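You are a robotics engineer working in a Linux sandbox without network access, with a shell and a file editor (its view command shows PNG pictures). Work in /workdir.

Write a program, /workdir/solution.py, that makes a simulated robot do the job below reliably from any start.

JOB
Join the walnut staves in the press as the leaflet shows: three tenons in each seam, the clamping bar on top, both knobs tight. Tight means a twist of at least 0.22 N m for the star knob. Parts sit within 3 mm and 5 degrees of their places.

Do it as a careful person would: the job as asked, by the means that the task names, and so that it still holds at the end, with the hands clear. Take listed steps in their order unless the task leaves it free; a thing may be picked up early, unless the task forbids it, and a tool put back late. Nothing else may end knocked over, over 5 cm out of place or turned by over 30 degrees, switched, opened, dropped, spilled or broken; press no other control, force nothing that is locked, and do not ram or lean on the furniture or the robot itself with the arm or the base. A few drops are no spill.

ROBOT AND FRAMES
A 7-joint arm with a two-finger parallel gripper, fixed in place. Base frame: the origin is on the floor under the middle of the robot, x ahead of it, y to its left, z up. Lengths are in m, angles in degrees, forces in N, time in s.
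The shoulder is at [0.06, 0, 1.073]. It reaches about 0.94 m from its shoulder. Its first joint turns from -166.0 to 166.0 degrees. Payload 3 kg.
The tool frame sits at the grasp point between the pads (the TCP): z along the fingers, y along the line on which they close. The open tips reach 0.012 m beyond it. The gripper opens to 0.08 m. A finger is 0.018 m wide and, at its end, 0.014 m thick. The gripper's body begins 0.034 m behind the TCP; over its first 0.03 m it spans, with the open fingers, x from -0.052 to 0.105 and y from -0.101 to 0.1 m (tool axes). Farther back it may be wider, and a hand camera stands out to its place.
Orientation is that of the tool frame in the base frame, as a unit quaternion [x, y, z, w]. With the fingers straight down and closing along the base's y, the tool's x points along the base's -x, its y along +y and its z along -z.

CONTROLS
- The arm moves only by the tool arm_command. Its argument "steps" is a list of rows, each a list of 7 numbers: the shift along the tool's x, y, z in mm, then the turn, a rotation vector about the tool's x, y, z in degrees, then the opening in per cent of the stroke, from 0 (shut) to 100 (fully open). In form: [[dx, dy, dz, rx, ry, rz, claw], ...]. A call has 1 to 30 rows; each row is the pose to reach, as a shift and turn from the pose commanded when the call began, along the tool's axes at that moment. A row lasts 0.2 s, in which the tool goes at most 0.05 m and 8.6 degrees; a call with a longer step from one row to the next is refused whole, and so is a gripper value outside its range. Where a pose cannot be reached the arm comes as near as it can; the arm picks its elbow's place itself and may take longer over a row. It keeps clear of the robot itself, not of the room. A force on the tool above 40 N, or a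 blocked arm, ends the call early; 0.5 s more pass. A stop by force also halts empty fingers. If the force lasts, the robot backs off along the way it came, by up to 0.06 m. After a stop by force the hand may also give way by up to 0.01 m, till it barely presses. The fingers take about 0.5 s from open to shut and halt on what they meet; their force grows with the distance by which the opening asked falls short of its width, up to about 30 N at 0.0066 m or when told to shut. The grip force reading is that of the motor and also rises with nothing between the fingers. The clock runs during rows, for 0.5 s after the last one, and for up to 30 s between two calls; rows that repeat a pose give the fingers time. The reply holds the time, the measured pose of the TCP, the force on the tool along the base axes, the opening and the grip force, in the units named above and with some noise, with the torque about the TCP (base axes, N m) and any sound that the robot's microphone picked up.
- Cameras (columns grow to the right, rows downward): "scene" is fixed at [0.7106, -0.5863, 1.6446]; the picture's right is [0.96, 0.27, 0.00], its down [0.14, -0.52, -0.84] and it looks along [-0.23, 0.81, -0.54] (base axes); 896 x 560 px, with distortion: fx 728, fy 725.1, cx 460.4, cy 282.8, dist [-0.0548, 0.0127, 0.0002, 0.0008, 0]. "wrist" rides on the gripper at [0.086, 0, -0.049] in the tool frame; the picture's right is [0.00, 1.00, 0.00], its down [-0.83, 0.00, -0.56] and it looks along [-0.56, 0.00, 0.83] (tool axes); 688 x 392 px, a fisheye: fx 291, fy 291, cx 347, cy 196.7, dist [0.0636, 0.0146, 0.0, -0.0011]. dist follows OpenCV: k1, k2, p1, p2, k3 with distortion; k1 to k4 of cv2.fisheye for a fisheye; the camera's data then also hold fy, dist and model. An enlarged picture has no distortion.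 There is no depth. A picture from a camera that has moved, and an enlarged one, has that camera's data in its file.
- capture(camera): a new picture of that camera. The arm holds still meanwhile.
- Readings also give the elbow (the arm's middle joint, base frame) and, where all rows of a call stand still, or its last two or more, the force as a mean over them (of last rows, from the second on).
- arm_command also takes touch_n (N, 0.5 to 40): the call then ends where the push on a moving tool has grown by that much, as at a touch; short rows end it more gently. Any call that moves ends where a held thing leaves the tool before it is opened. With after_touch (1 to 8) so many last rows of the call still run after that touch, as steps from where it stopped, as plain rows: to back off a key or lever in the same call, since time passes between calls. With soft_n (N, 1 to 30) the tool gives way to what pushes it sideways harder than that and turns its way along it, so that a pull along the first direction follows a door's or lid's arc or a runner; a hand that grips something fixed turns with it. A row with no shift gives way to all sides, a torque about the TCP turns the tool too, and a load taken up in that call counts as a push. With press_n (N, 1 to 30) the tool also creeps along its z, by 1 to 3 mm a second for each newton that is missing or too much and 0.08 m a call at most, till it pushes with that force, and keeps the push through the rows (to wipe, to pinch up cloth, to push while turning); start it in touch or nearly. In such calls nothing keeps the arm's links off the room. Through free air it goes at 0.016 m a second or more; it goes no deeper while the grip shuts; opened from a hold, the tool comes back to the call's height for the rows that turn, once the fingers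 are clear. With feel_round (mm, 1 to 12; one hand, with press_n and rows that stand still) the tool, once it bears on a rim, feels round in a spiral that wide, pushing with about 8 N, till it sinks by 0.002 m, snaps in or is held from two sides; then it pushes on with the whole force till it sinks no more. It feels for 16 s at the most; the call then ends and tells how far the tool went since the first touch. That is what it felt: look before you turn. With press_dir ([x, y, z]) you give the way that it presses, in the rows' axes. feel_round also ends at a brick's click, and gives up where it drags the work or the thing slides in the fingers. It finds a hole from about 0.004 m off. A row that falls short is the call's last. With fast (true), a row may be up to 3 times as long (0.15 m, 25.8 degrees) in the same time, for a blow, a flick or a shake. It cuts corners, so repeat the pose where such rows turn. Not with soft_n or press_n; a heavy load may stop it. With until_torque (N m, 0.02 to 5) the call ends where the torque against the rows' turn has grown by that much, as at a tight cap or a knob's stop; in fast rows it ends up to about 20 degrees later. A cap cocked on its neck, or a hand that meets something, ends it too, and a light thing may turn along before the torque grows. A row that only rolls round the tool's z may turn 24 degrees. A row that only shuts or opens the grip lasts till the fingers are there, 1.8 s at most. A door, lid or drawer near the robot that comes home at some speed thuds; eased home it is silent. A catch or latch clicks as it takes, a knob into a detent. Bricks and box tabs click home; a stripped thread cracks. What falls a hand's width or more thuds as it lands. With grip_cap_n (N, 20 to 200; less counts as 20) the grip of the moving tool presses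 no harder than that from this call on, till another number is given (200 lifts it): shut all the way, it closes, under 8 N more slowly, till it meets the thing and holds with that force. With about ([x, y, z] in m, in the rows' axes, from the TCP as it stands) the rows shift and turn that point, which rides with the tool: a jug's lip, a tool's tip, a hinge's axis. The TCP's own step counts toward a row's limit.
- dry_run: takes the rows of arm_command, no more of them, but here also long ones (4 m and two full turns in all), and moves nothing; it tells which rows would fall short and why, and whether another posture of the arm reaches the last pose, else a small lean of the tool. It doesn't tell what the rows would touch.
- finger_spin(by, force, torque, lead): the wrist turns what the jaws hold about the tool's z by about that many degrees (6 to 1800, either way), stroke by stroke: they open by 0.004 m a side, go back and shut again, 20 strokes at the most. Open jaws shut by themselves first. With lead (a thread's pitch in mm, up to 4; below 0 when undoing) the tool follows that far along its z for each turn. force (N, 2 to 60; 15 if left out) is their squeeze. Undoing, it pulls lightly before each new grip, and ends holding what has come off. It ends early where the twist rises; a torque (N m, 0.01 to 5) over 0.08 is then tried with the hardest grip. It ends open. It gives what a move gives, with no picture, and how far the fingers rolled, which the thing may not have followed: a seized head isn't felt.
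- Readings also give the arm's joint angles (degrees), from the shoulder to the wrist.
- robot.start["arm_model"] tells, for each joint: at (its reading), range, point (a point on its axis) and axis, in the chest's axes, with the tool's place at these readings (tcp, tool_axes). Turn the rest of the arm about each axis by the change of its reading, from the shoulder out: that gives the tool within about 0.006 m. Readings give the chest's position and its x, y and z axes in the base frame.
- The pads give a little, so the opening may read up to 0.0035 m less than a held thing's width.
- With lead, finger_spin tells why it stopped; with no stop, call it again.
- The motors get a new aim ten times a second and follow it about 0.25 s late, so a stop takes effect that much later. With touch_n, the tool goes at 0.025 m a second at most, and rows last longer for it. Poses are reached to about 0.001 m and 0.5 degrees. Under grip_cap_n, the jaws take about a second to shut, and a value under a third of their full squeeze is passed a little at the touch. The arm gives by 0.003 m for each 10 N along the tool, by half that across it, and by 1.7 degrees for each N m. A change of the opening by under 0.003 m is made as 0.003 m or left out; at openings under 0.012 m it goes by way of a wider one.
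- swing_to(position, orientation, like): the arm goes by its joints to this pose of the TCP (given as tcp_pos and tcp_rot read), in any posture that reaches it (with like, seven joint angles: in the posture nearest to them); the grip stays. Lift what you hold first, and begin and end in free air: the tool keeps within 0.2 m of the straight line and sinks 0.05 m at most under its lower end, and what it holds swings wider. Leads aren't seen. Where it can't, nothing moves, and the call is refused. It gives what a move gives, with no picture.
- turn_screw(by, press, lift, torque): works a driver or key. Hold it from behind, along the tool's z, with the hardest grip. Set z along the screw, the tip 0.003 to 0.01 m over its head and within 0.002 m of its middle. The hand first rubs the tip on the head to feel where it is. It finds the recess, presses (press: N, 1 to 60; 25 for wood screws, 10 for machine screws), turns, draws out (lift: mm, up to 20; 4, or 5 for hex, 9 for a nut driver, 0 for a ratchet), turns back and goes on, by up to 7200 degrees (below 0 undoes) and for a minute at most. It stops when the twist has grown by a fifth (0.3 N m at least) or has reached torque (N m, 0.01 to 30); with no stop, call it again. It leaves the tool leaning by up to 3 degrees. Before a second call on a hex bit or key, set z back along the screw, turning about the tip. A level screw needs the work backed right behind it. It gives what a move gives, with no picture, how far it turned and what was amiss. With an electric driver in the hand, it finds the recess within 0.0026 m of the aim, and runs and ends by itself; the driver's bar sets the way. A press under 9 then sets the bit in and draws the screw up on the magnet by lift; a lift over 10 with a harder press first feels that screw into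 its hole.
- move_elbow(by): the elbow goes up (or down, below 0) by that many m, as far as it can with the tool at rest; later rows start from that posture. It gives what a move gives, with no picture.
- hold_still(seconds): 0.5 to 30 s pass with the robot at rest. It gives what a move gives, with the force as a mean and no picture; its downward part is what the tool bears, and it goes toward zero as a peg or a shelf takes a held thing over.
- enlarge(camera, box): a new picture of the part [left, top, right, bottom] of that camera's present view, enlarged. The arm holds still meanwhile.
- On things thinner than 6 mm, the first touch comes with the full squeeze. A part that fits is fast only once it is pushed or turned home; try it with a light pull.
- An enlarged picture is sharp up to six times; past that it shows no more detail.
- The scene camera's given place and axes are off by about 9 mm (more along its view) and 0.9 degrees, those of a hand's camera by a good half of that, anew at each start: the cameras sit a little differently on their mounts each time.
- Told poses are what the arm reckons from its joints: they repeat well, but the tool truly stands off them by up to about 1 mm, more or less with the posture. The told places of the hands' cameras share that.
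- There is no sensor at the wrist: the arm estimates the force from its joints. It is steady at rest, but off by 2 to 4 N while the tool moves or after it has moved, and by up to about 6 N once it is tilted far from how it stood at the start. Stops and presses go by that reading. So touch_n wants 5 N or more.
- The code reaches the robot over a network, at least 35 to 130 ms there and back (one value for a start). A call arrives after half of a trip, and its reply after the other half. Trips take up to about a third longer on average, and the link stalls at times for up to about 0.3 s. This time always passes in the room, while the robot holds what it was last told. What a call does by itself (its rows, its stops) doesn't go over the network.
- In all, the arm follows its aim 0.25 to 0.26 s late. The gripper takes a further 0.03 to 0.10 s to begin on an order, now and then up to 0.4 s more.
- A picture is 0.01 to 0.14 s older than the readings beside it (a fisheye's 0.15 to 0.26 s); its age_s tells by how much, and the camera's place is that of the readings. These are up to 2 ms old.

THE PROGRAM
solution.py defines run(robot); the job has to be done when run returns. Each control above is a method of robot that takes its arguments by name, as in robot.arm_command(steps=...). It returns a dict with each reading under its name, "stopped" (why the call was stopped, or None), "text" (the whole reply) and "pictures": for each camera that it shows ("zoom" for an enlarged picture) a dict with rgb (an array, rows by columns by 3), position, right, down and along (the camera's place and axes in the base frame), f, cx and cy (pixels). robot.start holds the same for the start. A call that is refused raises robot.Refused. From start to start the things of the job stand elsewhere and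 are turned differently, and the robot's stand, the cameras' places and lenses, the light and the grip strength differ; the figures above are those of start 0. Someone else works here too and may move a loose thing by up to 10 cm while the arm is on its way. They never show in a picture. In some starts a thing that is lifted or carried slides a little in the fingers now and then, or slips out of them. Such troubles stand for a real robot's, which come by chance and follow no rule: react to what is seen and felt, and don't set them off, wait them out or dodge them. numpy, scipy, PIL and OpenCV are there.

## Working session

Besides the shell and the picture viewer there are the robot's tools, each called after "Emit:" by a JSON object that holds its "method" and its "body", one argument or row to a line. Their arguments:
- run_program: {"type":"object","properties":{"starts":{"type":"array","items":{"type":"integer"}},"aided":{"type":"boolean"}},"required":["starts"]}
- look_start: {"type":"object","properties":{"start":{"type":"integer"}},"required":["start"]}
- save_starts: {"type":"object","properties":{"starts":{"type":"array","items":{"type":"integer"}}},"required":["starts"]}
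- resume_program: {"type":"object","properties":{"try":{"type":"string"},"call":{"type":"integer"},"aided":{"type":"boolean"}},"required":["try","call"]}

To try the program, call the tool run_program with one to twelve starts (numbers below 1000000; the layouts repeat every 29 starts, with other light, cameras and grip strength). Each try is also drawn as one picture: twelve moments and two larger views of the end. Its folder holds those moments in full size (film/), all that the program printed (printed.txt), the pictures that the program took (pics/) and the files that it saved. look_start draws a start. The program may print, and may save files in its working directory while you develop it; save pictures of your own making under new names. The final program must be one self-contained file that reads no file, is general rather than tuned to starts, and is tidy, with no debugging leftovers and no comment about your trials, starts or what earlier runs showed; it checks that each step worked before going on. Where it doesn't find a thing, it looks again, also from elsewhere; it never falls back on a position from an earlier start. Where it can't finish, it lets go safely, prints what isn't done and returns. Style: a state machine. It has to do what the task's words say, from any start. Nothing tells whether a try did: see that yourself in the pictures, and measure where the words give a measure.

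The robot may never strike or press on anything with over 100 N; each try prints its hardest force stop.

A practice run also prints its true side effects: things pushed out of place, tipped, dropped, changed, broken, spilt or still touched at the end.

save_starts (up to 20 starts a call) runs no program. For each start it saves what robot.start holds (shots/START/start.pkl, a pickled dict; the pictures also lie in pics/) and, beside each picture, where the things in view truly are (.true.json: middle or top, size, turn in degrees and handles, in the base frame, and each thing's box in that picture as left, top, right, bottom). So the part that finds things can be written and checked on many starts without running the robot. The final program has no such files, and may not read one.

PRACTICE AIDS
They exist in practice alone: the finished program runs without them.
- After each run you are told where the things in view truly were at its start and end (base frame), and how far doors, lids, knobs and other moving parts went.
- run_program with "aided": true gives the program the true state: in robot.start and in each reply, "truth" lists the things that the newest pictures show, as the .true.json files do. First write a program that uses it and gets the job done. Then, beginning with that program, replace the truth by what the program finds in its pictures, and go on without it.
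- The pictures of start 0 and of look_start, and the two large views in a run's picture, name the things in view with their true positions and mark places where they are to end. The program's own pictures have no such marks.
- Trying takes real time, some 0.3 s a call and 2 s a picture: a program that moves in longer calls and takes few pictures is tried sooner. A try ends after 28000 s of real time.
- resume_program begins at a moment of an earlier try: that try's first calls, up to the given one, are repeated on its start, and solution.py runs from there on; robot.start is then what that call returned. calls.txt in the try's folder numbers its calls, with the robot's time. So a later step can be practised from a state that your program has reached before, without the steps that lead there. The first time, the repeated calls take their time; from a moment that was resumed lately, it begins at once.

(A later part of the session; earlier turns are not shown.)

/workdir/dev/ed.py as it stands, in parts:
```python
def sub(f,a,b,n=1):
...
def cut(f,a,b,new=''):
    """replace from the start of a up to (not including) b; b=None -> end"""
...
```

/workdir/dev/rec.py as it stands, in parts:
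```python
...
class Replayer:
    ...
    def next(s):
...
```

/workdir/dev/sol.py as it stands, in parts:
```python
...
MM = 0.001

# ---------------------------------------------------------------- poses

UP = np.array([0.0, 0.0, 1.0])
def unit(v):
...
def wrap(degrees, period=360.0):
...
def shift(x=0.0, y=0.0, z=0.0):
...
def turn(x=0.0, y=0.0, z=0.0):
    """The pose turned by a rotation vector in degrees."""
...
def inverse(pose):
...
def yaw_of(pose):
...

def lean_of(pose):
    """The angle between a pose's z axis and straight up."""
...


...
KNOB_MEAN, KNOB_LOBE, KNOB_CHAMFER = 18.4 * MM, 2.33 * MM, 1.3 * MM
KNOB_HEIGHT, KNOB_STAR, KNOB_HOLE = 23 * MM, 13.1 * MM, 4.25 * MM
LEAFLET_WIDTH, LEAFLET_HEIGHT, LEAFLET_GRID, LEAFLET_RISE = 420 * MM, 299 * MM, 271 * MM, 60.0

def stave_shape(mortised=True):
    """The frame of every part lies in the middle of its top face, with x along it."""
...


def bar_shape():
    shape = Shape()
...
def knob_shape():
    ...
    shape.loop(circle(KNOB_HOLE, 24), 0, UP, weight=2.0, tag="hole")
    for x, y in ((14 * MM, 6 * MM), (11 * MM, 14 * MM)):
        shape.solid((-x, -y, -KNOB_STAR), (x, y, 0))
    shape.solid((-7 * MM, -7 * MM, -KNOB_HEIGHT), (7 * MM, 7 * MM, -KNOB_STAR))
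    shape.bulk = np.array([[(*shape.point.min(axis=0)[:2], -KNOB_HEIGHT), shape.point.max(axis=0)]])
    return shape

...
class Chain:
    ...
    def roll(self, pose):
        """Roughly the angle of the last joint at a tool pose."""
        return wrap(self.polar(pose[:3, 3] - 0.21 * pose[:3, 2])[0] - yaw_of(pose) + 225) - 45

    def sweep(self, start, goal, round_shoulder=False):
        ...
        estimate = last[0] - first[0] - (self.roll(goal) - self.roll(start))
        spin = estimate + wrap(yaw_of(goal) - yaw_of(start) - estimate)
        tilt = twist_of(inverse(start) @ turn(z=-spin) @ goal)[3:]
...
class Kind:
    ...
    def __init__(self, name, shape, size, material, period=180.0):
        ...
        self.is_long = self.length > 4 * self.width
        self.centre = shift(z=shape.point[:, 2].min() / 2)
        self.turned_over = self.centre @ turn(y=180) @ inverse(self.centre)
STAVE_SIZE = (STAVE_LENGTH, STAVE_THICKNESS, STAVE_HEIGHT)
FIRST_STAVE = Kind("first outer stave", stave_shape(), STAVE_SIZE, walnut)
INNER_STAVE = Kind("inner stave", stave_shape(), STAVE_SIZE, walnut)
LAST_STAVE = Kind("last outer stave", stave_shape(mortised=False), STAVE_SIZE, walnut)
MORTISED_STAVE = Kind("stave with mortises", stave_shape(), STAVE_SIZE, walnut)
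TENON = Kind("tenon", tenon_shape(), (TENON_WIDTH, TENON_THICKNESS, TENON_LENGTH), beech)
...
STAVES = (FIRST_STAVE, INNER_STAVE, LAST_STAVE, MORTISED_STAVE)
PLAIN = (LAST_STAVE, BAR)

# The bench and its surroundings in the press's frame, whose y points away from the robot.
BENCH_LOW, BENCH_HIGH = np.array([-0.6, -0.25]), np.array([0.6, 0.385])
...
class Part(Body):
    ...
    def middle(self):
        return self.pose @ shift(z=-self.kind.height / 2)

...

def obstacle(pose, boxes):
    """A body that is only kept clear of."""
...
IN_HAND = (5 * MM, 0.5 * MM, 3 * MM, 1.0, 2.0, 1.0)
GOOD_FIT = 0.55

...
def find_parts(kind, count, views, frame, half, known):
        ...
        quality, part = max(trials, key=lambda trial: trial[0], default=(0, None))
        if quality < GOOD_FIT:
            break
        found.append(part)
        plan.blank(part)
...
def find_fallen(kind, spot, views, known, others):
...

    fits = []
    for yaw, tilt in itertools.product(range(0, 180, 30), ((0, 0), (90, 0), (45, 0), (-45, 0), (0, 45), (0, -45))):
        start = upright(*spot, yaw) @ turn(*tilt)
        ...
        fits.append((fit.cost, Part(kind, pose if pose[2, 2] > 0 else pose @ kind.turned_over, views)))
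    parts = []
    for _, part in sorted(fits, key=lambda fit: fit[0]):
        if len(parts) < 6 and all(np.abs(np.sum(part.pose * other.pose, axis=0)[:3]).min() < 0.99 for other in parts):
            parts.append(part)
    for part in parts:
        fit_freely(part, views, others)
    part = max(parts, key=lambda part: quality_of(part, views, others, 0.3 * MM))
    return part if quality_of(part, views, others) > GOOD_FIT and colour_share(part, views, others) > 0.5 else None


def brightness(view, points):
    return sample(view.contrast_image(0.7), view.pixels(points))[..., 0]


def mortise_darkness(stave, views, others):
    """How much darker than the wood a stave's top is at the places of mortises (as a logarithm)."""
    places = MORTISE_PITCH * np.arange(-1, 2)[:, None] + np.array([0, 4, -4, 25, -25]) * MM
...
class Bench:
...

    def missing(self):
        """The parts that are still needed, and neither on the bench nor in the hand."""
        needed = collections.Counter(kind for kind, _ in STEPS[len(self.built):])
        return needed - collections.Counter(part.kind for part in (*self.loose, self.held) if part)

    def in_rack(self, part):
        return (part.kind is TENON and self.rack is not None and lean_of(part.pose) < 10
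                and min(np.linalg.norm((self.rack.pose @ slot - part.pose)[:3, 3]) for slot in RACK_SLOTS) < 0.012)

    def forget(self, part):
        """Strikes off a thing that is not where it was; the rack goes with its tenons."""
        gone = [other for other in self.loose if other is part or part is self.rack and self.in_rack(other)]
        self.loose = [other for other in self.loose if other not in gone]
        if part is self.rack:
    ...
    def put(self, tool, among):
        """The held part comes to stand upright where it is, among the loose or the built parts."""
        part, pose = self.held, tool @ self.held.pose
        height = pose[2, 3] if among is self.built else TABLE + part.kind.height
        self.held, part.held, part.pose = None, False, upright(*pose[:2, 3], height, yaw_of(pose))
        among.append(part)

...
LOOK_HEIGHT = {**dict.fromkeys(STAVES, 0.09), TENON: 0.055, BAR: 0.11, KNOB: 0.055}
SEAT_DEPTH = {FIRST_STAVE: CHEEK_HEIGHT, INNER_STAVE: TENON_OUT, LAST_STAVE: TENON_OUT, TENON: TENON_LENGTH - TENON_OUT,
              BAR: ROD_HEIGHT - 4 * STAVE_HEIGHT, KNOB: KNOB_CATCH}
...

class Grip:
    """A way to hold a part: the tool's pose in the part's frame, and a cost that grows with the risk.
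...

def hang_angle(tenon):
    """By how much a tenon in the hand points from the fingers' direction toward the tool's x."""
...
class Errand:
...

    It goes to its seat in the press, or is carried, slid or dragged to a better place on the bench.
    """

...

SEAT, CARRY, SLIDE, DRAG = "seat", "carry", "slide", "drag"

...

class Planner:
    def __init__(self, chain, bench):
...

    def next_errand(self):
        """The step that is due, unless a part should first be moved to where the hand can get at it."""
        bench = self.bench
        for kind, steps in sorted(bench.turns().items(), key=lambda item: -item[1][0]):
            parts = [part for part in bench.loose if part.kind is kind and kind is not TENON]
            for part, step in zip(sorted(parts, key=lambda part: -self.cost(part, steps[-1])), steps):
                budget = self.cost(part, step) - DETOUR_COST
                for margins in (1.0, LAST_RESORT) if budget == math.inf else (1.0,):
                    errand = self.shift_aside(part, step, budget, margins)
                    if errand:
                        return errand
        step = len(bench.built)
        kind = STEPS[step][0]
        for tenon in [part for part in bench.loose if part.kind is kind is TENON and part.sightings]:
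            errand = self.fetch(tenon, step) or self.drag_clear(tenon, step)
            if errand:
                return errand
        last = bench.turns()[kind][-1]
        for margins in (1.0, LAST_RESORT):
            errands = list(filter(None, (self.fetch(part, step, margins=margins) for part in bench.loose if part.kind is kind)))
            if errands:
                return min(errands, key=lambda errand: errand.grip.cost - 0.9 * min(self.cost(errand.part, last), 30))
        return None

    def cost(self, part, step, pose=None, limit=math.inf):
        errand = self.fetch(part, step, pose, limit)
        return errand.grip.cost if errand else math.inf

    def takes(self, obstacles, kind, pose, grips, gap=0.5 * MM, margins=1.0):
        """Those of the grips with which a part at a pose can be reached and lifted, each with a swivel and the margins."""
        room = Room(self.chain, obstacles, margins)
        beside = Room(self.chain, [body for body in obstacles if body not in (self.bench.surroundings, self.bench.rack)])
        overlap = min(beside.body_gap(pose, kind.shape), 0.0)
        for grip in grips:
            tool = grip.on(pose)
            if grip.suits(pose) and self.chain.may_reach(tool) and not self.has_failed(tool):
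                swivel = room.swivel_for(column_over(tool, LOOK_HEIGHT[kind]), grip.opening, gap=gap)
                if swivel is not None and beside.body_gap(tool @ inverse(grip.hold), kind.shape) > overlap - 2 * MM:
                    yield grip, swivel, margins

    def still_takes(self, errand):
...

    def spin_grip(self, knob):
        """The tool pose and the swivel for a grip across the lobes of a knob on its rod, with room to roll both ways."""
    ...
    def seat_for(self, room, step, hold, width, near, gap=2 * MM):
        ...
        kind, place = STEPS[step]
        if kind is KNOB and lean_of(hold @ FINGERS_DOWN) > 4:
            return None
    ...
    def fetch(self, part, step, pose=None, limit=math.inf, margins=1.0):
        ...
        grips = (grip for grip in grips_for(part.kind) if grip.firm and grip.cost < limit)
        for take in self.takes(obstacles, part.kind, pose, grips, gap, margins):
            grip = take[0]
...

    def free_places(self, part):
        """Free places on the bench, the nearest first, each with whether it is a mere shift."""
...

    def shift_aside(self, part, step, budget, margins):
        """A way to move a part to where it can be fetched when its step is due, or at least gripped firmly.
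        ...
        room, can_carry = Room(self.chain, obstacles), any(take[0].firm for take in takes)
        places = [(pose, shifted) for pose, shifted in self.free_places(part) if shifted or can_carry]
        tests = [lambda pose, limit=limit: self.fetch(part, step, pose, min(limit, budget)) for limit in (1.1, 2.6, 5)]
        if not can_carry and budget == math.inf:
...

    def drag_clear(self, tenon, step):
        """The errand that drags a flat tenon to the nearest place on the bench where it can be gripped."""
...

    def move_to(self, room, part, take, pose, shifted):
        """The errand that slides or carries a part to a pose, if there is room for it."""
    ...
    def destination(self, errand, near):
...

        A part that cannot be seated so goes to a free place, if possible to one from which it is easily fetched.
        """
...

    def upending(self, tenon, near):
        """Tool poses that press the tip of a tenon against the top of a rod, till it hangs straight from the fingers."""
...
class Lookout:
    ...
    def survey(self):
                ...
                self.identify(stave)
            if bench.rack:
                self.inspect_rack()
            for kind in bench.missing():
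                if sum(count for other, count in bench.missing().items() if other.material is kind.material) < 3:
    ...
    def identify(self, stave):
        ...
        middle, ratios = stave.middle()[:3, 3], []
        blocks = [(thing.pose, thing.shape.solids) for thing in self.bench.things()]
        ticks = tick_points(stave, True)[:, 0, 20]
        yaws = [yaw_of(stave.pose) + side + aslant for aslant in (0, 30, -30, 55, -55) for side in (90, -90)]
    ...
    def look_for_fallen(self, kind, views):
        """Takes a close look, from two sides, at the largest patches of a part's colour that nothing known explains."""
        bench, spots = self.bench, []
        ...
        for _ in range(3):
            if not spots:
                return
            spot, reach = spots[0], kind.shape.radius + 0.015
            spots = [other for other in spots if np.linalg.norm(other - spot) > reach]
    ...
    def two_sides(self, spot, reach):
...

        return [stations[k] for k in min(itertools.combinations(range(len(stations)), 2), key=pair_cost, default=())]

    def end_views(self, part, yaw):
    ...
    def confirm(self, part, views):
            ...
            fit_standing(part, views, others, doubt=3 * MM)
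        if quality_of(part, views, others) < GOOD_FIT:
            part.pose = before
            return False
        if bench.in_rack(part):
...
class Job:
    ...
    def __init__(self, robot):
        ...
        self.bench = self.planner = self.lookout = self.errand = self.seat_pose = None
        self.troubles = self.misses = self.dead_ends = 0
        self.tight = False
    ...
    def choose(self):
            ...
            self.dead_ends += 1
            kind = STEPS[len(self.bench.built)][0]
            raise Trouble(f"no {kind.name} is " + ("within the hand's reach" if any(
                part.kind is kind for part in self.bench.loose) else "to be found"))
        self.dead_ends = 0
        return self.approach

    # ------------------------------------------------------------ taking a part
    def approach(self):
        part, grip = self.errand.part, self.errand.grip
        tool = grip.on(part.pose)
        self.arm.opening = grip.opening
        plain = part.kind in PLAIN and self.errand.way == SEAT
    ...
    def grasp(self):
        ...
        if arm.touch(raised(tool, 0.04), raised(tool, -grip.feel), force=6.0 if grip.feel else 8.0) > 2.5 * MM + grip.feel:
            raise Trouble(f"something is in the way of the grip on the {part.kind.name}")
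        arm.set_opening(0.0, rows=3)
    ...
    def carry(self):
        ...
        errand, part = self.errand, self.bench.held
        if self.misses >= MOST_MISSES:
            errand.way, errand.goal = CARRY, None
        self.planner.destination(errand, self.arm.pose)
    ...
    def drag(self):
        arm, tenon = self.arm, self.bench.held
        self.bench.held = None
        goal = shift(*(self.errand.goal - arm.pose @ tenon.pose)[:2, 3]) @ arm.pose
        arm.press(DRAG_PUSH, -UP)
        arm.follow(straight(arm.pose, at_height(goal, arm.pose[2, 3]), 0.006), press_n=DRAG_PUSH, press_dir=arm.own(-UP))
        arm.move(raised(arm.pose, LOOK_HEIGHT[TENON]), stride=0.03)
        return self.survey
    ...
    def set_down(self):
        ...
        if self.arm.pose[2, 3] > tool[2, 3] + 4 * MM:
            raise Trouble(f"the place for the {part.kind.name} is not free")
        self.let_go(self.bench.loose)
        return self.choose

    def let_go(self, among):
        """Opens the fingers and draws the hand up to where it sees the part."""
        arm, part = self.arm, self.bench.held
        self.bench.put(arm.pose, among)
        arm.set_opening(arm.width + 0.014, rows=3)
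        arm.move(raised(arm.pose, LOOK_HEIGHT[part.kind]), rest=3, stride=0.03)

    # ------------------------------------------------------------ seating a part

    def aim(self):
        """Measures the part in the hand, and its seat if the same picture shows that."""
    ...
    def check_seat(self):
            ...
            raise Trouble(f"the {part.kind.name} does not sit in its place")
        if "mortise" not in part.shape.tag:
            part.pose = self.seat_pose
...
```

```bash
cd /workdir; cp -r src dev/src_v2; cat > /tmp/e1.py <<'P'
from ed import *
# geometry
sub('src/10_geometry.py','''def lean_of(pose):''','''def heading_of(tool):
    """The yaw of a tool that points downward, told by the line of its fingers, so that it holds at any pitch."""
    return math.degrees(math.atan2(tool[0, 1], -tool[1, 1]))


def lean_of(pose):''')
sub('src/40_arm.py','[0] - yaw_of(pose) + 225) - 45','[0] - heading_of(pose) + 225) - 45')
sub('src/40_arm.py','wrap(yaw_of(goal) - yaw_of(start) - estimate)','wrap(heading_of(goal) - heading_of(start) - estimate)')
# parts
cut('src/25_parts.py','def stave_shape(','def bar_shape','''def stave_shape(above, below):
    """A stave with mortises in its top, its underside or both. A part's frame lies in the middle of its top, x along it."""
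    shape = Shape()
    shape.beam(STAVE_LENGTH, STAVE_THICKNESS, STAVE_HEIGHT)
    for z, face in [(0, UP)] * above + [(-STAVE_HEIGHT, -UP)] * below:
        for place in (-MORTISE_PITCH, 0, MORTISE_PITCH):
            shape.loop(stadium(MORTISE_LENGTH, MORTISE_WIDTH, 7, place), z, face, tag="mortise")
    return shape


''')
sub('src/25_parts.py','KNOB_HEIGHT, KNOB_STAR, KNOB_HOLE = 23 * MM, 13.1 * MM, 4.25 * MM','KNOB_HEIGHT, KNOB_STAR, KNOB_HOLE, KNOB_BOSS = 23 * MM, 13.1 * MM, 4.25 * MM, 10 * MM')
sub('src/25_parts.py','''    for x, y in ((14 * MM, 6 * MM)''','''    for radius in (KNOB_HOLE, KNOB_BOSS):
        shape.loop(circle(radius, 24), -KNOB_HEIGHT, -UP)
    for x, y in ((14 * MM, 6 * MM)''')
sub('src/25_parts.py','''    shape.bulk = np.array([[(*shape.point.min(axis=0)[:2], -KNOB_HEIGHT), shape.point.max(axis=0)]])
''','')
# bench
sub('src/60_bench.py','self.centre = shift(z=shape.point[:, 2].min() / 2)','self.centre = shift(z=-self.height / 2)')
sub('src/60_bench.py','''"first outer stave", stave_shape(),''','''"first outer stave", stave_shape(above=True, below=False),''')
sub('src/60_bench.py','''"inner stave", stave_shape(),''','''"inner stave", stave_shape(above=True, below=True),''')
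sub('src/60_bench.py','''stave_shape(mortised=False),''','''stave_shape(above=False, below=True),''')
sub('src/60_bench.py','''"stave with mortises", stave_shape(),''','''"stave with mortises", FIRST_STAVE.shape,''')
sub('src/60_bench.py','''PLAIN = (LAST_STAVE, BAR)
''','''PLAIN = (LAST_STAVE, BAR)
REVERSIBLE = (INNER_STAVE, TENON, BAR)
''')
sub('src/60_bench.py','return self.pose @ shift(z=-self.kind.height / 2)','return self.pose @ self.kind.centre')
sub('src/60_bench.py','''def obstacle(pose, boxes):''','''def resting(kind, pose):
    """A part's pose, raised or lowered till it touches the bench."""
    return raised(pose, TABLE - apply(pose, kind.shape.point)[:, 2].min())


def obstacle(pose, boxes):''')
sub('src/60_bench.py','GOOD_FIT = 0.55','GOOD_FIT, SURE_FIT = 0.55, 0.68')
sub('src/60_bench.py','''        if quality < GOOD_FIT:
            break
        found.append''','''        if quality < (SURE_FIT if kind.is_long else GOOD_FIT):
            break
        found.append''')
cut('src/60_bench.py','    fits = []\n    for yaw, tilt','def brightness','''    parts = []
    for tilt in ((0, 0), (45, 0), (90, 0), (0, 45), (0, 90), *([(135, 0), (180, 0)] if kind is KNOB else [])):
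        starts = [upright(*spot, yaw) @ turn(*tilt) for yaw in range(0, 360, 30)]
        fits = [least_squares(misfit, np.zeros(6), x_scale=[MM] * 3 + [3] * 3, loss="soft_l1", max_nfev=20, args=[start])
                for start in starts]
        start, fit = min(zip(starts, fits), key=lambda pair: pair[1].cost)
        pose = start @ from_twist(fit.x) @ inverse(kind.centre)
        poses = sorted([pose, pose @ kind.turned_over], key=lean_of)
        parts += [Part(kind, pose, views) for pose in (poses[:1] if kind in REVERSIBLE else poses)]
    for part in parts:
        fit_freely(part, views, others)
    part = max(parts, key=lambda part: quality_of(part, views, others, 0.3 * MM))
    return part if quality_of(part, views, others) > GOOD_FIT and colour_share(part, views, others) > 0.5 else None


''')
sub('src/60_bench.py','''    def missing(self):
        """The parts that are still needed, and neither on the bench nor in the hand."""
        needed = collections.Counter(kind for kind, _ in STEPS[len(self.built):])
        return needed - collections.Counter(part.kind for part in (*self.loose, self.held) if part)
''','''    def missing(self):
        """The parts that are still needed, and neither on the bench nor in the hand."""
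        needed = collections.Counter(kind for kind, _ in STEPS[len(self.built):])
        return needed - collections.Counter(part.kind for part in (*self.loose, self.held) if part)

    def sort_outer_staves(self, views):
        """An outer stave that stands upside down has been taken for the other one."""
        for seen, kind in itertools.permutations((FIRST_STAVE, LAST_STAVE)):
            staves = [part for part in self.loose if part.kind is seen]
            if self.missing()[kind] and len(staves) > len(self.turns().get(seen, ())):
                self.forget(staves[-1])
                self.loose.append(Part(kind, staves[-1].pose @ kind.turned_over, views))
''')
sub('src/60_bench.py','''        """The held part comes to stand upright where it is, among the loose or the built parts."""
        part, pose = self.held, tool @ self.held.pose
        height = pose[2, 3] if among is self.built else TABLE + part.kind.height
        self.held, part.held, part.pose = None, False, upright(*pose[:2, 3], height, yaw_of(pose))
''','''        """The held part comes to stand where it is, among the loose or the built parts: upright, if it nearly is so."""
        part, pose = self.held, tool @ self.held.pose
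        if lean_of(pose) < 45:
            pose = upright(*pose[:3, 3], yaw_of(pose))
        self.held, part.held, part.pose = None, False, pose if among is self.built else resting(part.kind, pose)
''')

# look
sub('src/75_look.py','''            if bench.rack:
                self.inspect_rack()
''','''            bench.sort_outer_staves(views)
            if bench.rack:
                self.inspect_rack()
''')
sub('src/75_look.py','''Takes a close look, from two sides, at the largest''','''Takes a close look at the largest''')
cut('src/75_look.py','''            spot, reach = spots[0]''','''        blocks = [(thing.pose, thing.shape.solids) for thing in self.bench.things()]
        about =''','''            if not spots or self.look_at(kind, spots[0]):
                return
            spots = [spot for spot in spots if np.linalg.norm(spot - spots[0]) > kind.shape.radius + 0.015]

    def look_at(self, kind, spot):
        """Looks for a part that lies in any way near a spot; tells whether it has been found."""
        bench, views = self.bench, self.close_views(kind, spot)
        part = len(views) == 2 and find_fallen(kind, spot, views, bench.lookalikes(kind), bench.in_view())
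        if part:
            bench.loose.append(part)
        return bool(part)

    def close_views(self, kind, spot):
        """Two views of all within a part's reach of a spot, as unhidden as may be and from well apart."""
        reach = kind.shape.radius + 0.015
''')
sub('src/75_look.py','''            if not spots:
                return
            if not spots or''','''            if not spots or''')
sub('src/75_look.py','''        return [stations[k] for k in min(itertools.combinations(range(len(stations)), 2), key=pair_cost, default=())]
''','''        pair = min(itertools.combinations(range(len(stations)), 2), key=pair_cost, default=())
        return [self.view_from(stations[k], box_points(shift(*spot), reach)) for k in pair]
''')
sub('src/75_look.py','''        if quality_of(part, views, others) < GOOD_FIT:
            part.pose = before
''','''        if quality_of(part, views, others) < (GOOD_FIT if part.sightings else SURE_FIT):
            part.pose = before
''')
P
PYTHONPATH=dev python3 /tmp/e1.py; cat > src/65_grips.py <<'P'
# ---------------------------------------------------------------- grips

GRIP_WIDTH = {**dict.fromkeys(STAVES, STAVE_THICKNESS), TENON: TENON_THICKNESS, BAR: BAR_WIDTH, KNOB: 37.2 * MM}
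GRIP_DEPTHS = {**dict.fromkeys(STAVES, (0.016, 0.008, 0.002)), TENON: (0.004, 0.001), BAR: (0.007, 0.002, -0.004, -0.008),
               KNOB: (0.004, -0.001)}
LOOK_HEIGHT = {**dict.fromkeys(STAVES, 0.09), TENON: 0.055, BAR: 0.11, KNOB: 0.055}
PITCHES, PLAYS = (0, 12, 22, 32, -8), (0.007, 0.003)


def column_over(tool, height):
    return [raised(tool, rise) for rise in np.linspace(0, height, 4)]


def clear_height(kind, pose):
    """How far the tool rises from a part, to be clear of it and to see it."""
    return LOOK_HEIGHT[kind] + kind.length / 2 * abs(pose[2, 0])


def slant_of(tool):
    return lean_of(tool @ FINGERS_DOWN)


def tip_at(point, yaw, pitch):
    """The tool pose whose lowest fingertip edge is at a point."""
    tool = turn(z=yaw) @ FINGERS_DOWN @ turn(y=pitch)
    return shift(*(point - apply(tool, (-9 * MM * np.sign(pitch), 0, 12 * MM)))) @ tool


class Grip:
    """A way to hold a kind of part: the tool's pose in the part's frame, and a cost that grows with the risk.

    The hand may come in leaning about the part's length; the part then rights itself between the pads.
    A grip that is not firm only serves to slide the part over the bench.
    """

    flip, lean = np.eye(4), np.eye(4)
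    firm, feel, steepest = True, 0.0, 45.0

    def on(self, pose):
        return pose @ self.flip @ self.hold @ self.lean

    def suits(self, pose):
        """Whether the fingers can come down on both sides of a part at a pose."""
        tool = pose @ self.flip @ self.hold
        return abs(tool[2, 1]) < 0.72 and slant_of(tool) < self.steepest

    def way_up(self, pose):
        """Tool poses from the grip to above the part: first along the faces that it holds, then straight up."""
        across = (pose @ self.flip @ self.hold)[:3, 1]
        way = [shift(*rise * unit(UP - across * across[2])) @ self.on(pose) for rise in (0, 0.02, 0.04)]
        return way + column_over(way[-1], clear_height(self.kind, pose) - 0.04)[1:]

    def spares_part(self):
        """Whether the hand's body keeps clear of the part."""
        hand = np.vstack([hand_blocks(0)[:1], HAND_EXTRAS])
        return Blocks([(np.eye(4), self.kind.shape.bulk)]).gaps_to_boxes(self.hold, hand).min() > 2 * HAND_MARGIN

    def holds(self, width):
        return self.widths[0] < width < self.widths[1]


class FaceGrip(Grip):
    """A grip with the pads flat on a part's faces, from its top or from that far round its length."""

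    steepest = 95.0

    def __init__(self, kind, offset, depth, yaw, pitch, lean, play, face=0):
        width, height = (kind.height, kind.width) if face % 180 else (GRIP_WIDTH[kind], kind.height)
        askew = abs(wrap(yaw, kind.period))
        self.kind, self.lean = kind, turn(x=lean)
        self.hold = kind.centre @ turn(x=face) @ upright(offset, 0, height / 2 - depth, yaw) @ FINGERS_DOWN @ turn(y=pitch)
        self.width = width + 4.3 * MM * math.sin(math.radians(3 * askew))
        self.widths = width + np.array([-3.5, 6 if kind is KNOB else 2]) * MM
        self.opening = min(self.width + 2 * play + 0.026 * math.tan(math.radians(abs(lean))), Arm.FULL_OPENING)
        self.firm = abs(offset) < 0.08 and depth > -0.005
        self.risk = (abs(offset) / 0.036 + abs(lean) / (2 if kind is TENON else 5) + 1.2 * (askew > 0)
                     + (GRIP_DEPTHS[kind][0] - depth) / 0.006 + (play < 0.005) + 3 * (not self.firm))
        self.cost = self.risk + abs(pitch) / 7


class EdgeGrip(Grip):
    """A grip with the very fingertips on the edges of a tenon that lies flat. They feel for the surface first."""

    kind, feel, width, widths = TENON, 4 * MM, TENON_WIDTH, TENON_WIDTH + np.array([-3.5, 2]) * MM

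    def __init__(self, other_end, face, yaw, pitch, play):
        toward_tip = pitch * math.cos(math.radians(yaw))
        along = (3 if toward_tip > 0 else 9 if pitch else 1) * MM
        self.hold = turn(z=face) @ turn(x=-90) @ turn(z=90) @ tip_at((along, 0, -1.5 * MM), yaw, pitch)
        self.flip = TENON.turned_over if other_end else np.eye(4)
        self.opening = self.width + 2 * play
        self.cost = 3 + abs(toward_tip - 10) / 15 + yaw / 400 + (play < 0.005)


class TipGrip(Grip):
    """The shut fingertips pressed on top of a part, to drag it."""

    firm, feel, width, opening, widths = False, 4 * MM, 0.0, 0.0, (-1.0, 3 * MM)

    def __init__(self, part, along, pitch, yaw):
        x, y, _ = apply(part.middle(), (along * part.kind.length, 0, 0))
        top = apply(part.pose, part.shape.point)[:, 2].max()
        self.kind, self.hold = part.kind, inverse(part.pose) @ tip_at((x, y, top), yaw, pitch)
        self.cost = 7 + abs(pitch) / 15 + 10 * abs(along)


def both_ways(*values):
    return [0, *(side * value for value in values for side in (1, -1))]


@functools.cache
def grips_for(kind):
    """All grips with which a kind of part can be taken to its seat or aside, the best first."""
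    offsets = both_ways(0.018, 0.036, 0.054, 0.072, 0.11, kind.length / 2 - 0.009) if kind.is_long else [0]
    leans = both_ways(3, 6, 9, 12) if kind is TENON else both_ways(7, 13, 20, 27, 35)
    choices = itertools.product(offsets, GRIP_DEPTHS[kind], range(0, 360, 15 if kind is KNOB else 180), PITCHES, leans, PLAYS)
    grips = [FaceGrip(kind, *choice) for choice in choices if choice[1] > -0.005 or not choice[4]]
    if kind is TENON:
        slants = [(0, pitch) for pitch in (0, 10, 20, 32, -10)] + [(180, pitch) for pitch in (0, 10, -10, -20)]
        grips += [EdgeGrip(end, face, *slant, play) for end, face, slant, play
                  in itertools.product((False, True), (0, 180), slants, (0.006, 0.003))]
    return sorted(filter(Grip.spares_part, grips), key=lambda grip: grip.cost)


@functools.cache
def stances(kind):
    """The poses on the bench in which a part may be let go, each with its rank.

    The best is upright. A knob rights itself from a small lean; a part on its end or edge is righted by a further grip.
    """
    leans = (0, 12, 24, 90, 100, 108) if kind is KNOB else (0, 180) if kind in REVERSIBLE else (0,)
    leans += (90,) * kind.is_long
    return [(lean % 180 / 10, resting(kind, turn(y=lean) @ turn(z=spin) @ inverse(kind.centre)))
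            for lean in leans for spin in range(0, 360, 30 if kind is KNOB else 180) if lean % 180 or not spin]


def stances_for(kind, hold, opening):
    """The stances in which the hand can let go of a part that it holds in some way, each with a cost."""
    bench = Room(None, [obstacle(shift(z=TABLE), [((-1, -1, -1), (1, 1, 0))])])
    tools = [(rank, stance, stance @ hold) for rank, stance in stances(kind)]
    return [(2 * rank + (slant_of(tool) / 40) ** 2, stance) for rank, stance, tool in tools
            if abs(tool[2, 1]) < 0.3 and slant_of(tool) < FaceGrip.steepest and bench.hand_gap(tool, opening) > 0]


def is_progress(pose, stance):
    """Whether a stance is upright, or else well different from how a part lies."""
    return abs(stance[2, 2]) > 0.8 or pose[2, :3] @ stance[2, :3] < 0.9


@functools.cache
def turnings(kind):
    """The grips on a fallen part, each with a stance in which it can then be let go and the cost of both."""
    if kind is KNOB:
        choices = itertools.product([0], [0.007], range(0, 360, 30), range(-100, 101, 10), [0], PLAYS, (0, 180))
    else:
        choices = itertools.product(both_ways(0.035, 0.07), GRIP_DEPTHS[kind][:3], (0, 180), PITCHES, both_ways(13, 27),
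                                    PLAYS, range(0, 360, 90))
    grips = filter(Grip.spares_part, (FaceGrip(kind, *choice) for choice in choices))
    return [(grip.risk + cost, grip, stance) for grip in grips for cost, stance in stances_for(kind, grip.hold, grip.opening)]
P
cat > /tmp/e2.py <<'P'
from ed import *
f='src/70_plan.py'
cut(f,'# ------','SEAT_DEPTH =','# ---------------------------------------------------------------- choosing errands, places and routes\n\n')
cut(f,'class Grip:','def hang_angle')
sub(f,'''    It goes to its seat in the press, or is carried, slid or dragged to a better place on the bench.
''','''    It goes to its seat in the press, is carried, slid or dragged to a better place on the bench, or is turned upright.
''')
cut(f,'SEAT, CARRY, SLIDE, DRAG =','class Planner','''SEAT, CARRY, SLIDE, DRAG, TURN = "seat", "carry", "slide", "drag", "turn"


''')
cut(f,'    def next_errand','    def cost(','''    def next_errand(self):
        """The step that is due, unless a part has fallen or should first be moved to where the hand can get at it."""
        bench, due = self.bench, len(self.bench.built)
        errand = next(filter(None, (self.salvage(part) for part in bench.loose if part.sightings)), None)
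        if errand:
            return errand
        standing = [part for part in bench.loose if not part.sightings]
        for kind, steps in sorted(bench.turns().items(), key=lambda item: -item[1][0]):
            parts = [part for part in standing if part.kind is kind and kind is not TENON]
            for part, step in zip(sorted(parts, key=lambda part: -self.cost(part, steps[-1])), steps):
                budget = self.cost(part, step) - DETOUR_COST
                errand = self.shift_aside(part, step, budget, 1.0)
                if not errand and budget == math.inf:
                    errand = self.shift_aside(part, step, budget, LAST_RESORT) or self.drag_clear(part)
                if errand:
                    return errand
        kind = STEPS[due][0]
        last = bench.turns()[kind][-1]
        for margins in (1.0, LAST_RESORT):
            errands = list(filter(None, (self.fetch(part, due, margins=margins) for part in standing if part.kind is kind)))
            if errands:
                return min(errands, key=lambda errand: errand.grip.cost - 0.9 * min(self.cost(errand.part, last), 30))
        return None

    def salvage(self, part):
        """The next errand for a fallen part. A stave is first stood on the bench, where its edges can be told apart."""
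        due = len(self.bench.built)
        is_due = part.kind is STEPS[due][0]
        if part.kind is TENON:
            return is_due and (self.fetch(part, due) or self.drag_clear(part) or self.fetch(part, due, margins=LAST_RESORT))
        return (is_due and part.kind not in STAVES and self.fetch(part, due, limit=5)
                or self.righting(part) or self.drag_clear(part) or self.righting(part, margins=LAST_RESORT))

    def righting(self, part, pose=None, gap=0.5 * MM, margins=1.0, limit=math.inf):
        """The best way to take a fallen part so that it can be turned upright or toward that, or None."""
        pose, costs = part.pose if pose is None else pose, {}
        for cost, grip, stance in turnings(part.kind):
            if grip.risk < limit and is_progress(pose, stance) and grip.suits(pose):
                costs[grip] = min(cost + (slant_of(grip.on(pose)) / 40) ** 2, costs.get(grip, math.inf))
        for take in self.takes(self.bench.obstacles(part), pose, sorted(costs, key=costs.get), gap, margins):
            return Errand(part, take, pose, take[1], TURN)
        return None

    def is_handy(self, part, pose, limit):
        """Whether a grip that costs less than the limit will get a part on from a pose."""
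        if part.kind is TENON or lean_of(pose) < 5 or part.kind in REVERSIBLE and lean_of(pose) > 175:
            pose = pose @ part.kind.turned_over if lean_of(pose) > 175 else pose
            return self.fetch(part, self.bench.turns()[part.kind][0], raised(pose, 2.5 * MM * (part.kind is TENON)), limit)
        return self.righting(part, pose, limit=limit)

''')
cut(f,'    def takes(','    def spin_grip','''    def takes(self, obstacles, pose, grips, gap=0.5 * MM, margins=1.0):
        """Those of the grips with which a part at a pose can be reached and lifted, each with a swivel and the margins."""
        room = Room(self.chain, obstacles, margins)
        beside = Room(self.chain, [body for body in obstacles if body not in (self.bench.surroundings, self.bench.rack)])
        for grip in grips:
            tool, shape = grip.on(pose), grip.kind.shape
            if (self.chain.may_reach(tool) and grip.suits(pose) and room.hand_gap(tool, grip.opening) >= gap
                    and not self.has_failed(tool)):
                swivel = room.swivel_for(grip.way_up(pose), grip.opening, gap=gap)
                least = min(beside.body_gap(pose, shape), 0.0) - 2 * MM
                if swivel is not None and beside.body_gap(tool @ inverse(grip.hold), shape) > least:
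                    yield grip, swivel, margins

    def still_takes(self, errand):
        """Whether an errand's grip still has room, now that its part has been measured from close by."""
        part, grip = errand.part, errand.grip
        room = Room(self.chain, self.bench.obstacles(part), errand.margins)
        return room.admits(grip.way_up(part.pose)[:3], grip.opening, gap=-1 * MM, swivel=errand.swivel)

''')
sub(f,'self.takes(obstacles, part.kind, ','self.takes(obstacles, ',0)
sub(f,'if kind is KNOB and lean_of(hold @ FINGERS_DOWN) > 4:','if kind is KNOB and slant_of(hold) > 4:')
cut(f,'    def free_places','    def shift_aside','''    def free_places(self, part, stance):
        """Places on the bench with room for a part in a stance, the nearest first, each with whether it is a mere shift."""
        bench, here = self.bench, upright(*part.middle()[:2, 3], 0, yaw_of(part.pose))
        places = [(far, bench.press.pose @ turn(z=way) @ shift(far) @ turn(z=-way) @ bench.local(here), True)
                  for far in np.arange(0.02, 0.15, 0.02) for way in range(0, 360, 30)]
        for x, y, yaw in itertools.product(np.arange(-0.52, 0.53, 0.04), np.arange(-0.2, 0.2, 0.03), (0, 90)):
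            place = at_height(bench.press.pose @ upright(x, y, 0, yaw), 0)
            places.append((0.15 + np.linalg.norm(place[:3, 3] - here[:3, 3]), place, False))
        room = Room(self.chain, bench.obstacles(part, bench.surroundings))
        spare = 0.01 if abs(stance[2, 2]) > 0.99 else 0.05
        return [(place, shifted) for _, place, shifted in sorted(places, key=lambda place: place[0])
                if bench.on_top(Part(part.kind, place @ stance).outline(), 1.5 * spare)
                and room.body_gap(place @ stance, part.shape) > spare]

''')
sub(f,'''        places = [(pose, shifted) for pose, shifted in self.free_places(part) if shifted or can_carry]
''','''        stance = shift(z=TABLE + part.kind.height)
        places = [(place @ stance, shifted) for place, shifted in self.free_places(part, stance) if shifted or can_carry]
''')
cut(f,'    def drag_clear','    def move_to','''    def drag_clear(self, part):
        """The errand that drags a part to the nearest place on the bench where it can be gripped."""
        bench, kind = self.bench, part.kind
        obstacles = bench.obstacles(part)
        room, beside = Room(self.chain, obstacles), Room(self.chain, bench.obstacles(part, bench.surroundings))
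        choices = itertools.product(both_ways(0.2, 0.4) if kind.is_long else [0], (0, 15, 30, -12), range(0, 360, 15))
        grips = sorted((TipGrip(part, *choice) for choice in choices), key=lambda grip: grip.cost)
        takes = list(itertools.islice(self.takes(obstacles, part.pose, grips, margins=LAST_RESORT), 24))
        least = min(beside.body_gap(raised(part.pose, 2 * MM), kind.shape), 2 * MM) - 1.5 * MM
        for far, way in itertools.product(np.arange(0.02, 0.45, 0.02) if takes else (), range(0, 360, 15)):
            way = bench.press.pose[:3, :3] @ turn(z=way)[:3, 0]
            moves = [shift(*share * far * way) for share in np.linspace(0, 1, 2 + int(far / 0.01))]
            landed = resting(kind, moves[-1] @ part.pose)
            if (bench.on_top(Part(kind, landed).outline(), 0.03) and beside.body_gap(landed, kind.shape) > 0.01
                    and all(beside.body_gap(raised(move @ part.pose, 2 * MM), kind.shape) > least for move in moves)
                    and self.is_handy(part, landed, 4)):
                for take in takes:
                    if room.admits([move @ take[0].on(part.pose) for move in moves], 0.0, gap=-2 * MM, swivel=take[1]):
                        return Errand(part, take, moves[-1] @ part.pose, take[1], DRAG)
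        return None

''')
cut(f,'        A part that cannot be seated so','    def upending','''        A part that cannot be seated so goes to a free place, if possible to one from which it is easily taken.
        """
        part, width = errand.part, errand.grip.width
        room, hold = Room(self.chain, self.bench.obstacles()), inverse(part.pose)
        if errand.way == SEAT:
            seat = self.seat_for(room, len(self.bench.built), hold, width, near, gap=0.0)
            errand.way, errand.goal, errand.goal_swivel = (SEAT, *seat) if seat else (CARRY, None, 0.0)
            if seat:
                return
        planned, others = [errand.goal] * (errand.goal is not None), self.resting_places(errand, near, room)
        for pose in itertools.chain(*((others, planned) if errand.way == TURN else (planned, others))):
            swivel = room.swivel_for(column_over(pose @ hold, clear_height(part.kind, pose)), width + 0.014, gap=-0.5 * MM)
            if swivel is not None:
                errand.goal, errand.goal_swivel = pose, swivel
                return
        raise Trouble(f"there is no place for the {part.kind.name}")

    def resting_places(self, errand, near, room):
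        """Poses on the bench in which the held part can be let go: by the best stance, the handiest and the nearest."""
        part, opening, hold = errand.part, errand.grip.width + 0.014, inverse(errand.part.pose)
        for _, stance in sorted(stances_for(part.kind, hold, opening), key=lambda pair: pair[0]):
            if errand.way != TURN or is_progress(errand.goal, stance):
                places = self.free_places(Part(part.kind, near @ part.pose), stance)
                for limit, (place, _) in itertools.product((1.1, 5, None), places):
                    poses = [place @ turn(z=yaw) @ stance for yaw in np.arange(0, 360, part.kind.period)]
                    yield from (pose for pose in sorted(poses, key=lambda pose: abs(self.chain.roll(pose @ hold) + 45))
                                if room.admits([pose @ hold], opening, gap=-0.5 * MM)
                                and (limit is None or self.is_handy(part, pose, limit)))

''')
f='src/80_job.py'
cut(f,'''            kind = STEPS[len(self.bench.built)][0]
            raise Trouble(f"no {kind''','        self.dead_ends = 0','''            kind = STEPS[len(self.bench.built)][0]
            parts = [part for part in self.bench.loose if part.kind is kind]
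            for part in parts:
                self.bench.forget(part)
            raise Trouble(f"no {kind.name} is " + ("within the hand's reach" if parts else "to be found"))
''')
cut(f,'        tool = grip.on(part.pose)\n        self.arm.opening','            raise Trouble(f"something is in the way of the grip','''        above = grip.way_up(part.pose)[-1]
        self.arm.opening = grip.opening
        plain = part.kind in PLAIN and self.errand.way == SEAT
        views = self.lookout.end_views(part, heading_of(above)) if plain else []
        self.go(above, self.errand.swivel)
        if not self.lookout.confirm(part, views):
            return self.look_again
        return self.grasp if self.planner.still_takes(self.errand) else self.choose

    def look_again(self):
        """The part is not as it was thought to be: it may lie there in some other way."""
        part = self.errand.part
        self.bench.forget(part)
        self.troubles += 1
        return self.choose if self.lookout.look_at(part.kind, part.middle()[:3, 3]) else self.survey

    def grasp(self):
        arm, part, grip = self.arm, self.errand.part, self.errand.grip
        tool, _, over, *_ = grip.way_up(part.pose)
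        self.planner.failed.append(tool)
        if arm.touch(over, raised(tool, -grip.feel), force=6.0 if grip.feel else 8.0) > 2.5 * MM + grip.feel:
''')
sub(f,'''        if self.misses >= MOST_MISSES:
            errand.way''','''        if self.misses >= MOST_MISSES and errand.way != TURN:
            errand.way''')
cut(f,'        arm, tenon = self.arm, self.bench.held\n        self.bench.held = None','        arm.press(DRAG','''        arm, part = self.arm, self.bench.held
        self.bench.held = None
        goal = shift(*(self.errand.goal - arm.pose @ part.pose)[:2, 3]) @ arm.pose
''')
sub(f,'arm.move(raised(arm.pose, LOOK_HEIGHT[TENON]), stride=0.03)','arm.move(raised(arm.pose, LOOK_HEIGHT[part.kind]), stride=0.03)')
sub(f,'''            raise Trouble(f"the place for the {part.kind.name} is not free")
        self.let_go(self.bench.loose)
        return self.choose
''','''            raise Trouble(f"the place for the {part.kind.name} is not free")
        self.let_go(self.bench.loose)
        return self.check_stance if self.errand.way == TURN or lean_of(self.errand.goal) > 5 else self.choose

    def check_stance(self):
        """A long part on its end is measured for the next grip. Any other part that has been turned is found afresh."""
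        part = self.errand.part
        if part.kind.is_long and abs(part.pose[2, 0]) > 0.9:
            part.sightings = self.lookout.close_views(part.kind, part.middle()[:3, 3])
            if part.sightings and self.lookout.confirm(part, []):
                return self.choose
        self.bench.forget(part)
        return self.survey
''')
sub(f,'arm.move(raised(arm.pose, LOOK_HEIGHT[part.kind]), rest=3, stride=0.03)','arm.move(raised(arm.pose, clear_height(part.kind, part.pose)), rest=3, stride=0.03)')
sub(f,'if "mortise" not in part.shape.tag:','if part.kind not in (FIRST_STAVE, INNER_STAVE):')
P
PYTHONPATH=dev python3 /tmp/e2.py; ./build.sh; python3 -c "
import sys,time; sys.path.insert(0,'dev')
from sol import *
for k in (KNOB,FIRST_STAVE,INNER_STAVE,BAR):
    t=time.time(); print(k.name,len(grips_for(k)),round(time.time()-t,1),len(turnings(k)),len(stances(k)),round(time.time()-t,1))
"
```

```text
knob 5280 0.7 2560 61 2.2
first outer stave 7128 1.1 6580 3 2.9
inner stave 7128 1.2 7800 4 3.1
bar 8312 1.2 9500 4 3.2
```

```bash
cd /workdir; ls; wc -l src/*.py; cat build.sh; ls dev
```

```text
build.sh
dev
pics
runs
shots
solution.py
src
start0
view
    19 src/00_head.py
    79 src/10_geometry.py
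    97 src/20_shapes.py
   134 src/25_parts.py
   293 src/30_vision.py
   240 src/40_arm.py
    71 src/45_room.py
    42 src/50_eyes.py
   101 src/55_find.py
   330 src/60_bench.py
   159 src/65_grips.py
   319 src/70_plan.py
   283 src/75_look.py
   394 src/80_job.py
  2561 total
#!/bin/bash
cd /workdir && python3 - <<'P'
import glob,re
t='\n\n\n'.join(open(f).read().strip('\n') for f in sorted(glob.glob('src/*.py')))+'\n'
open('dev/sol.py','w').write(t)
P
__pycache__
base0.py
both.sh
cal.py
col.py
common.py
dbg.py
devrun.py
dims.py
ed.py
exp1.py
exp2.py
exp3.py
layouts.pkl
layouts.py
layouts2.py
leaf.py
lg
m0.pkl
meas0.py
meas1.py
meas2.py
meas3.py
mont.py
rec.py
rec2.pkl
show1.py
show2.py
show3.py
slides.py
snap.py
sol.py
src_v1
src_v2
stats.py
stats2.py
stub.py
stub_bar.py
t_col.py
t_col2.py
t_flat.py
t_hand.py
t_hand2.py
t_hand3.py
t_patch.py
t_plan.py
t_survey.py
t_why.py
```

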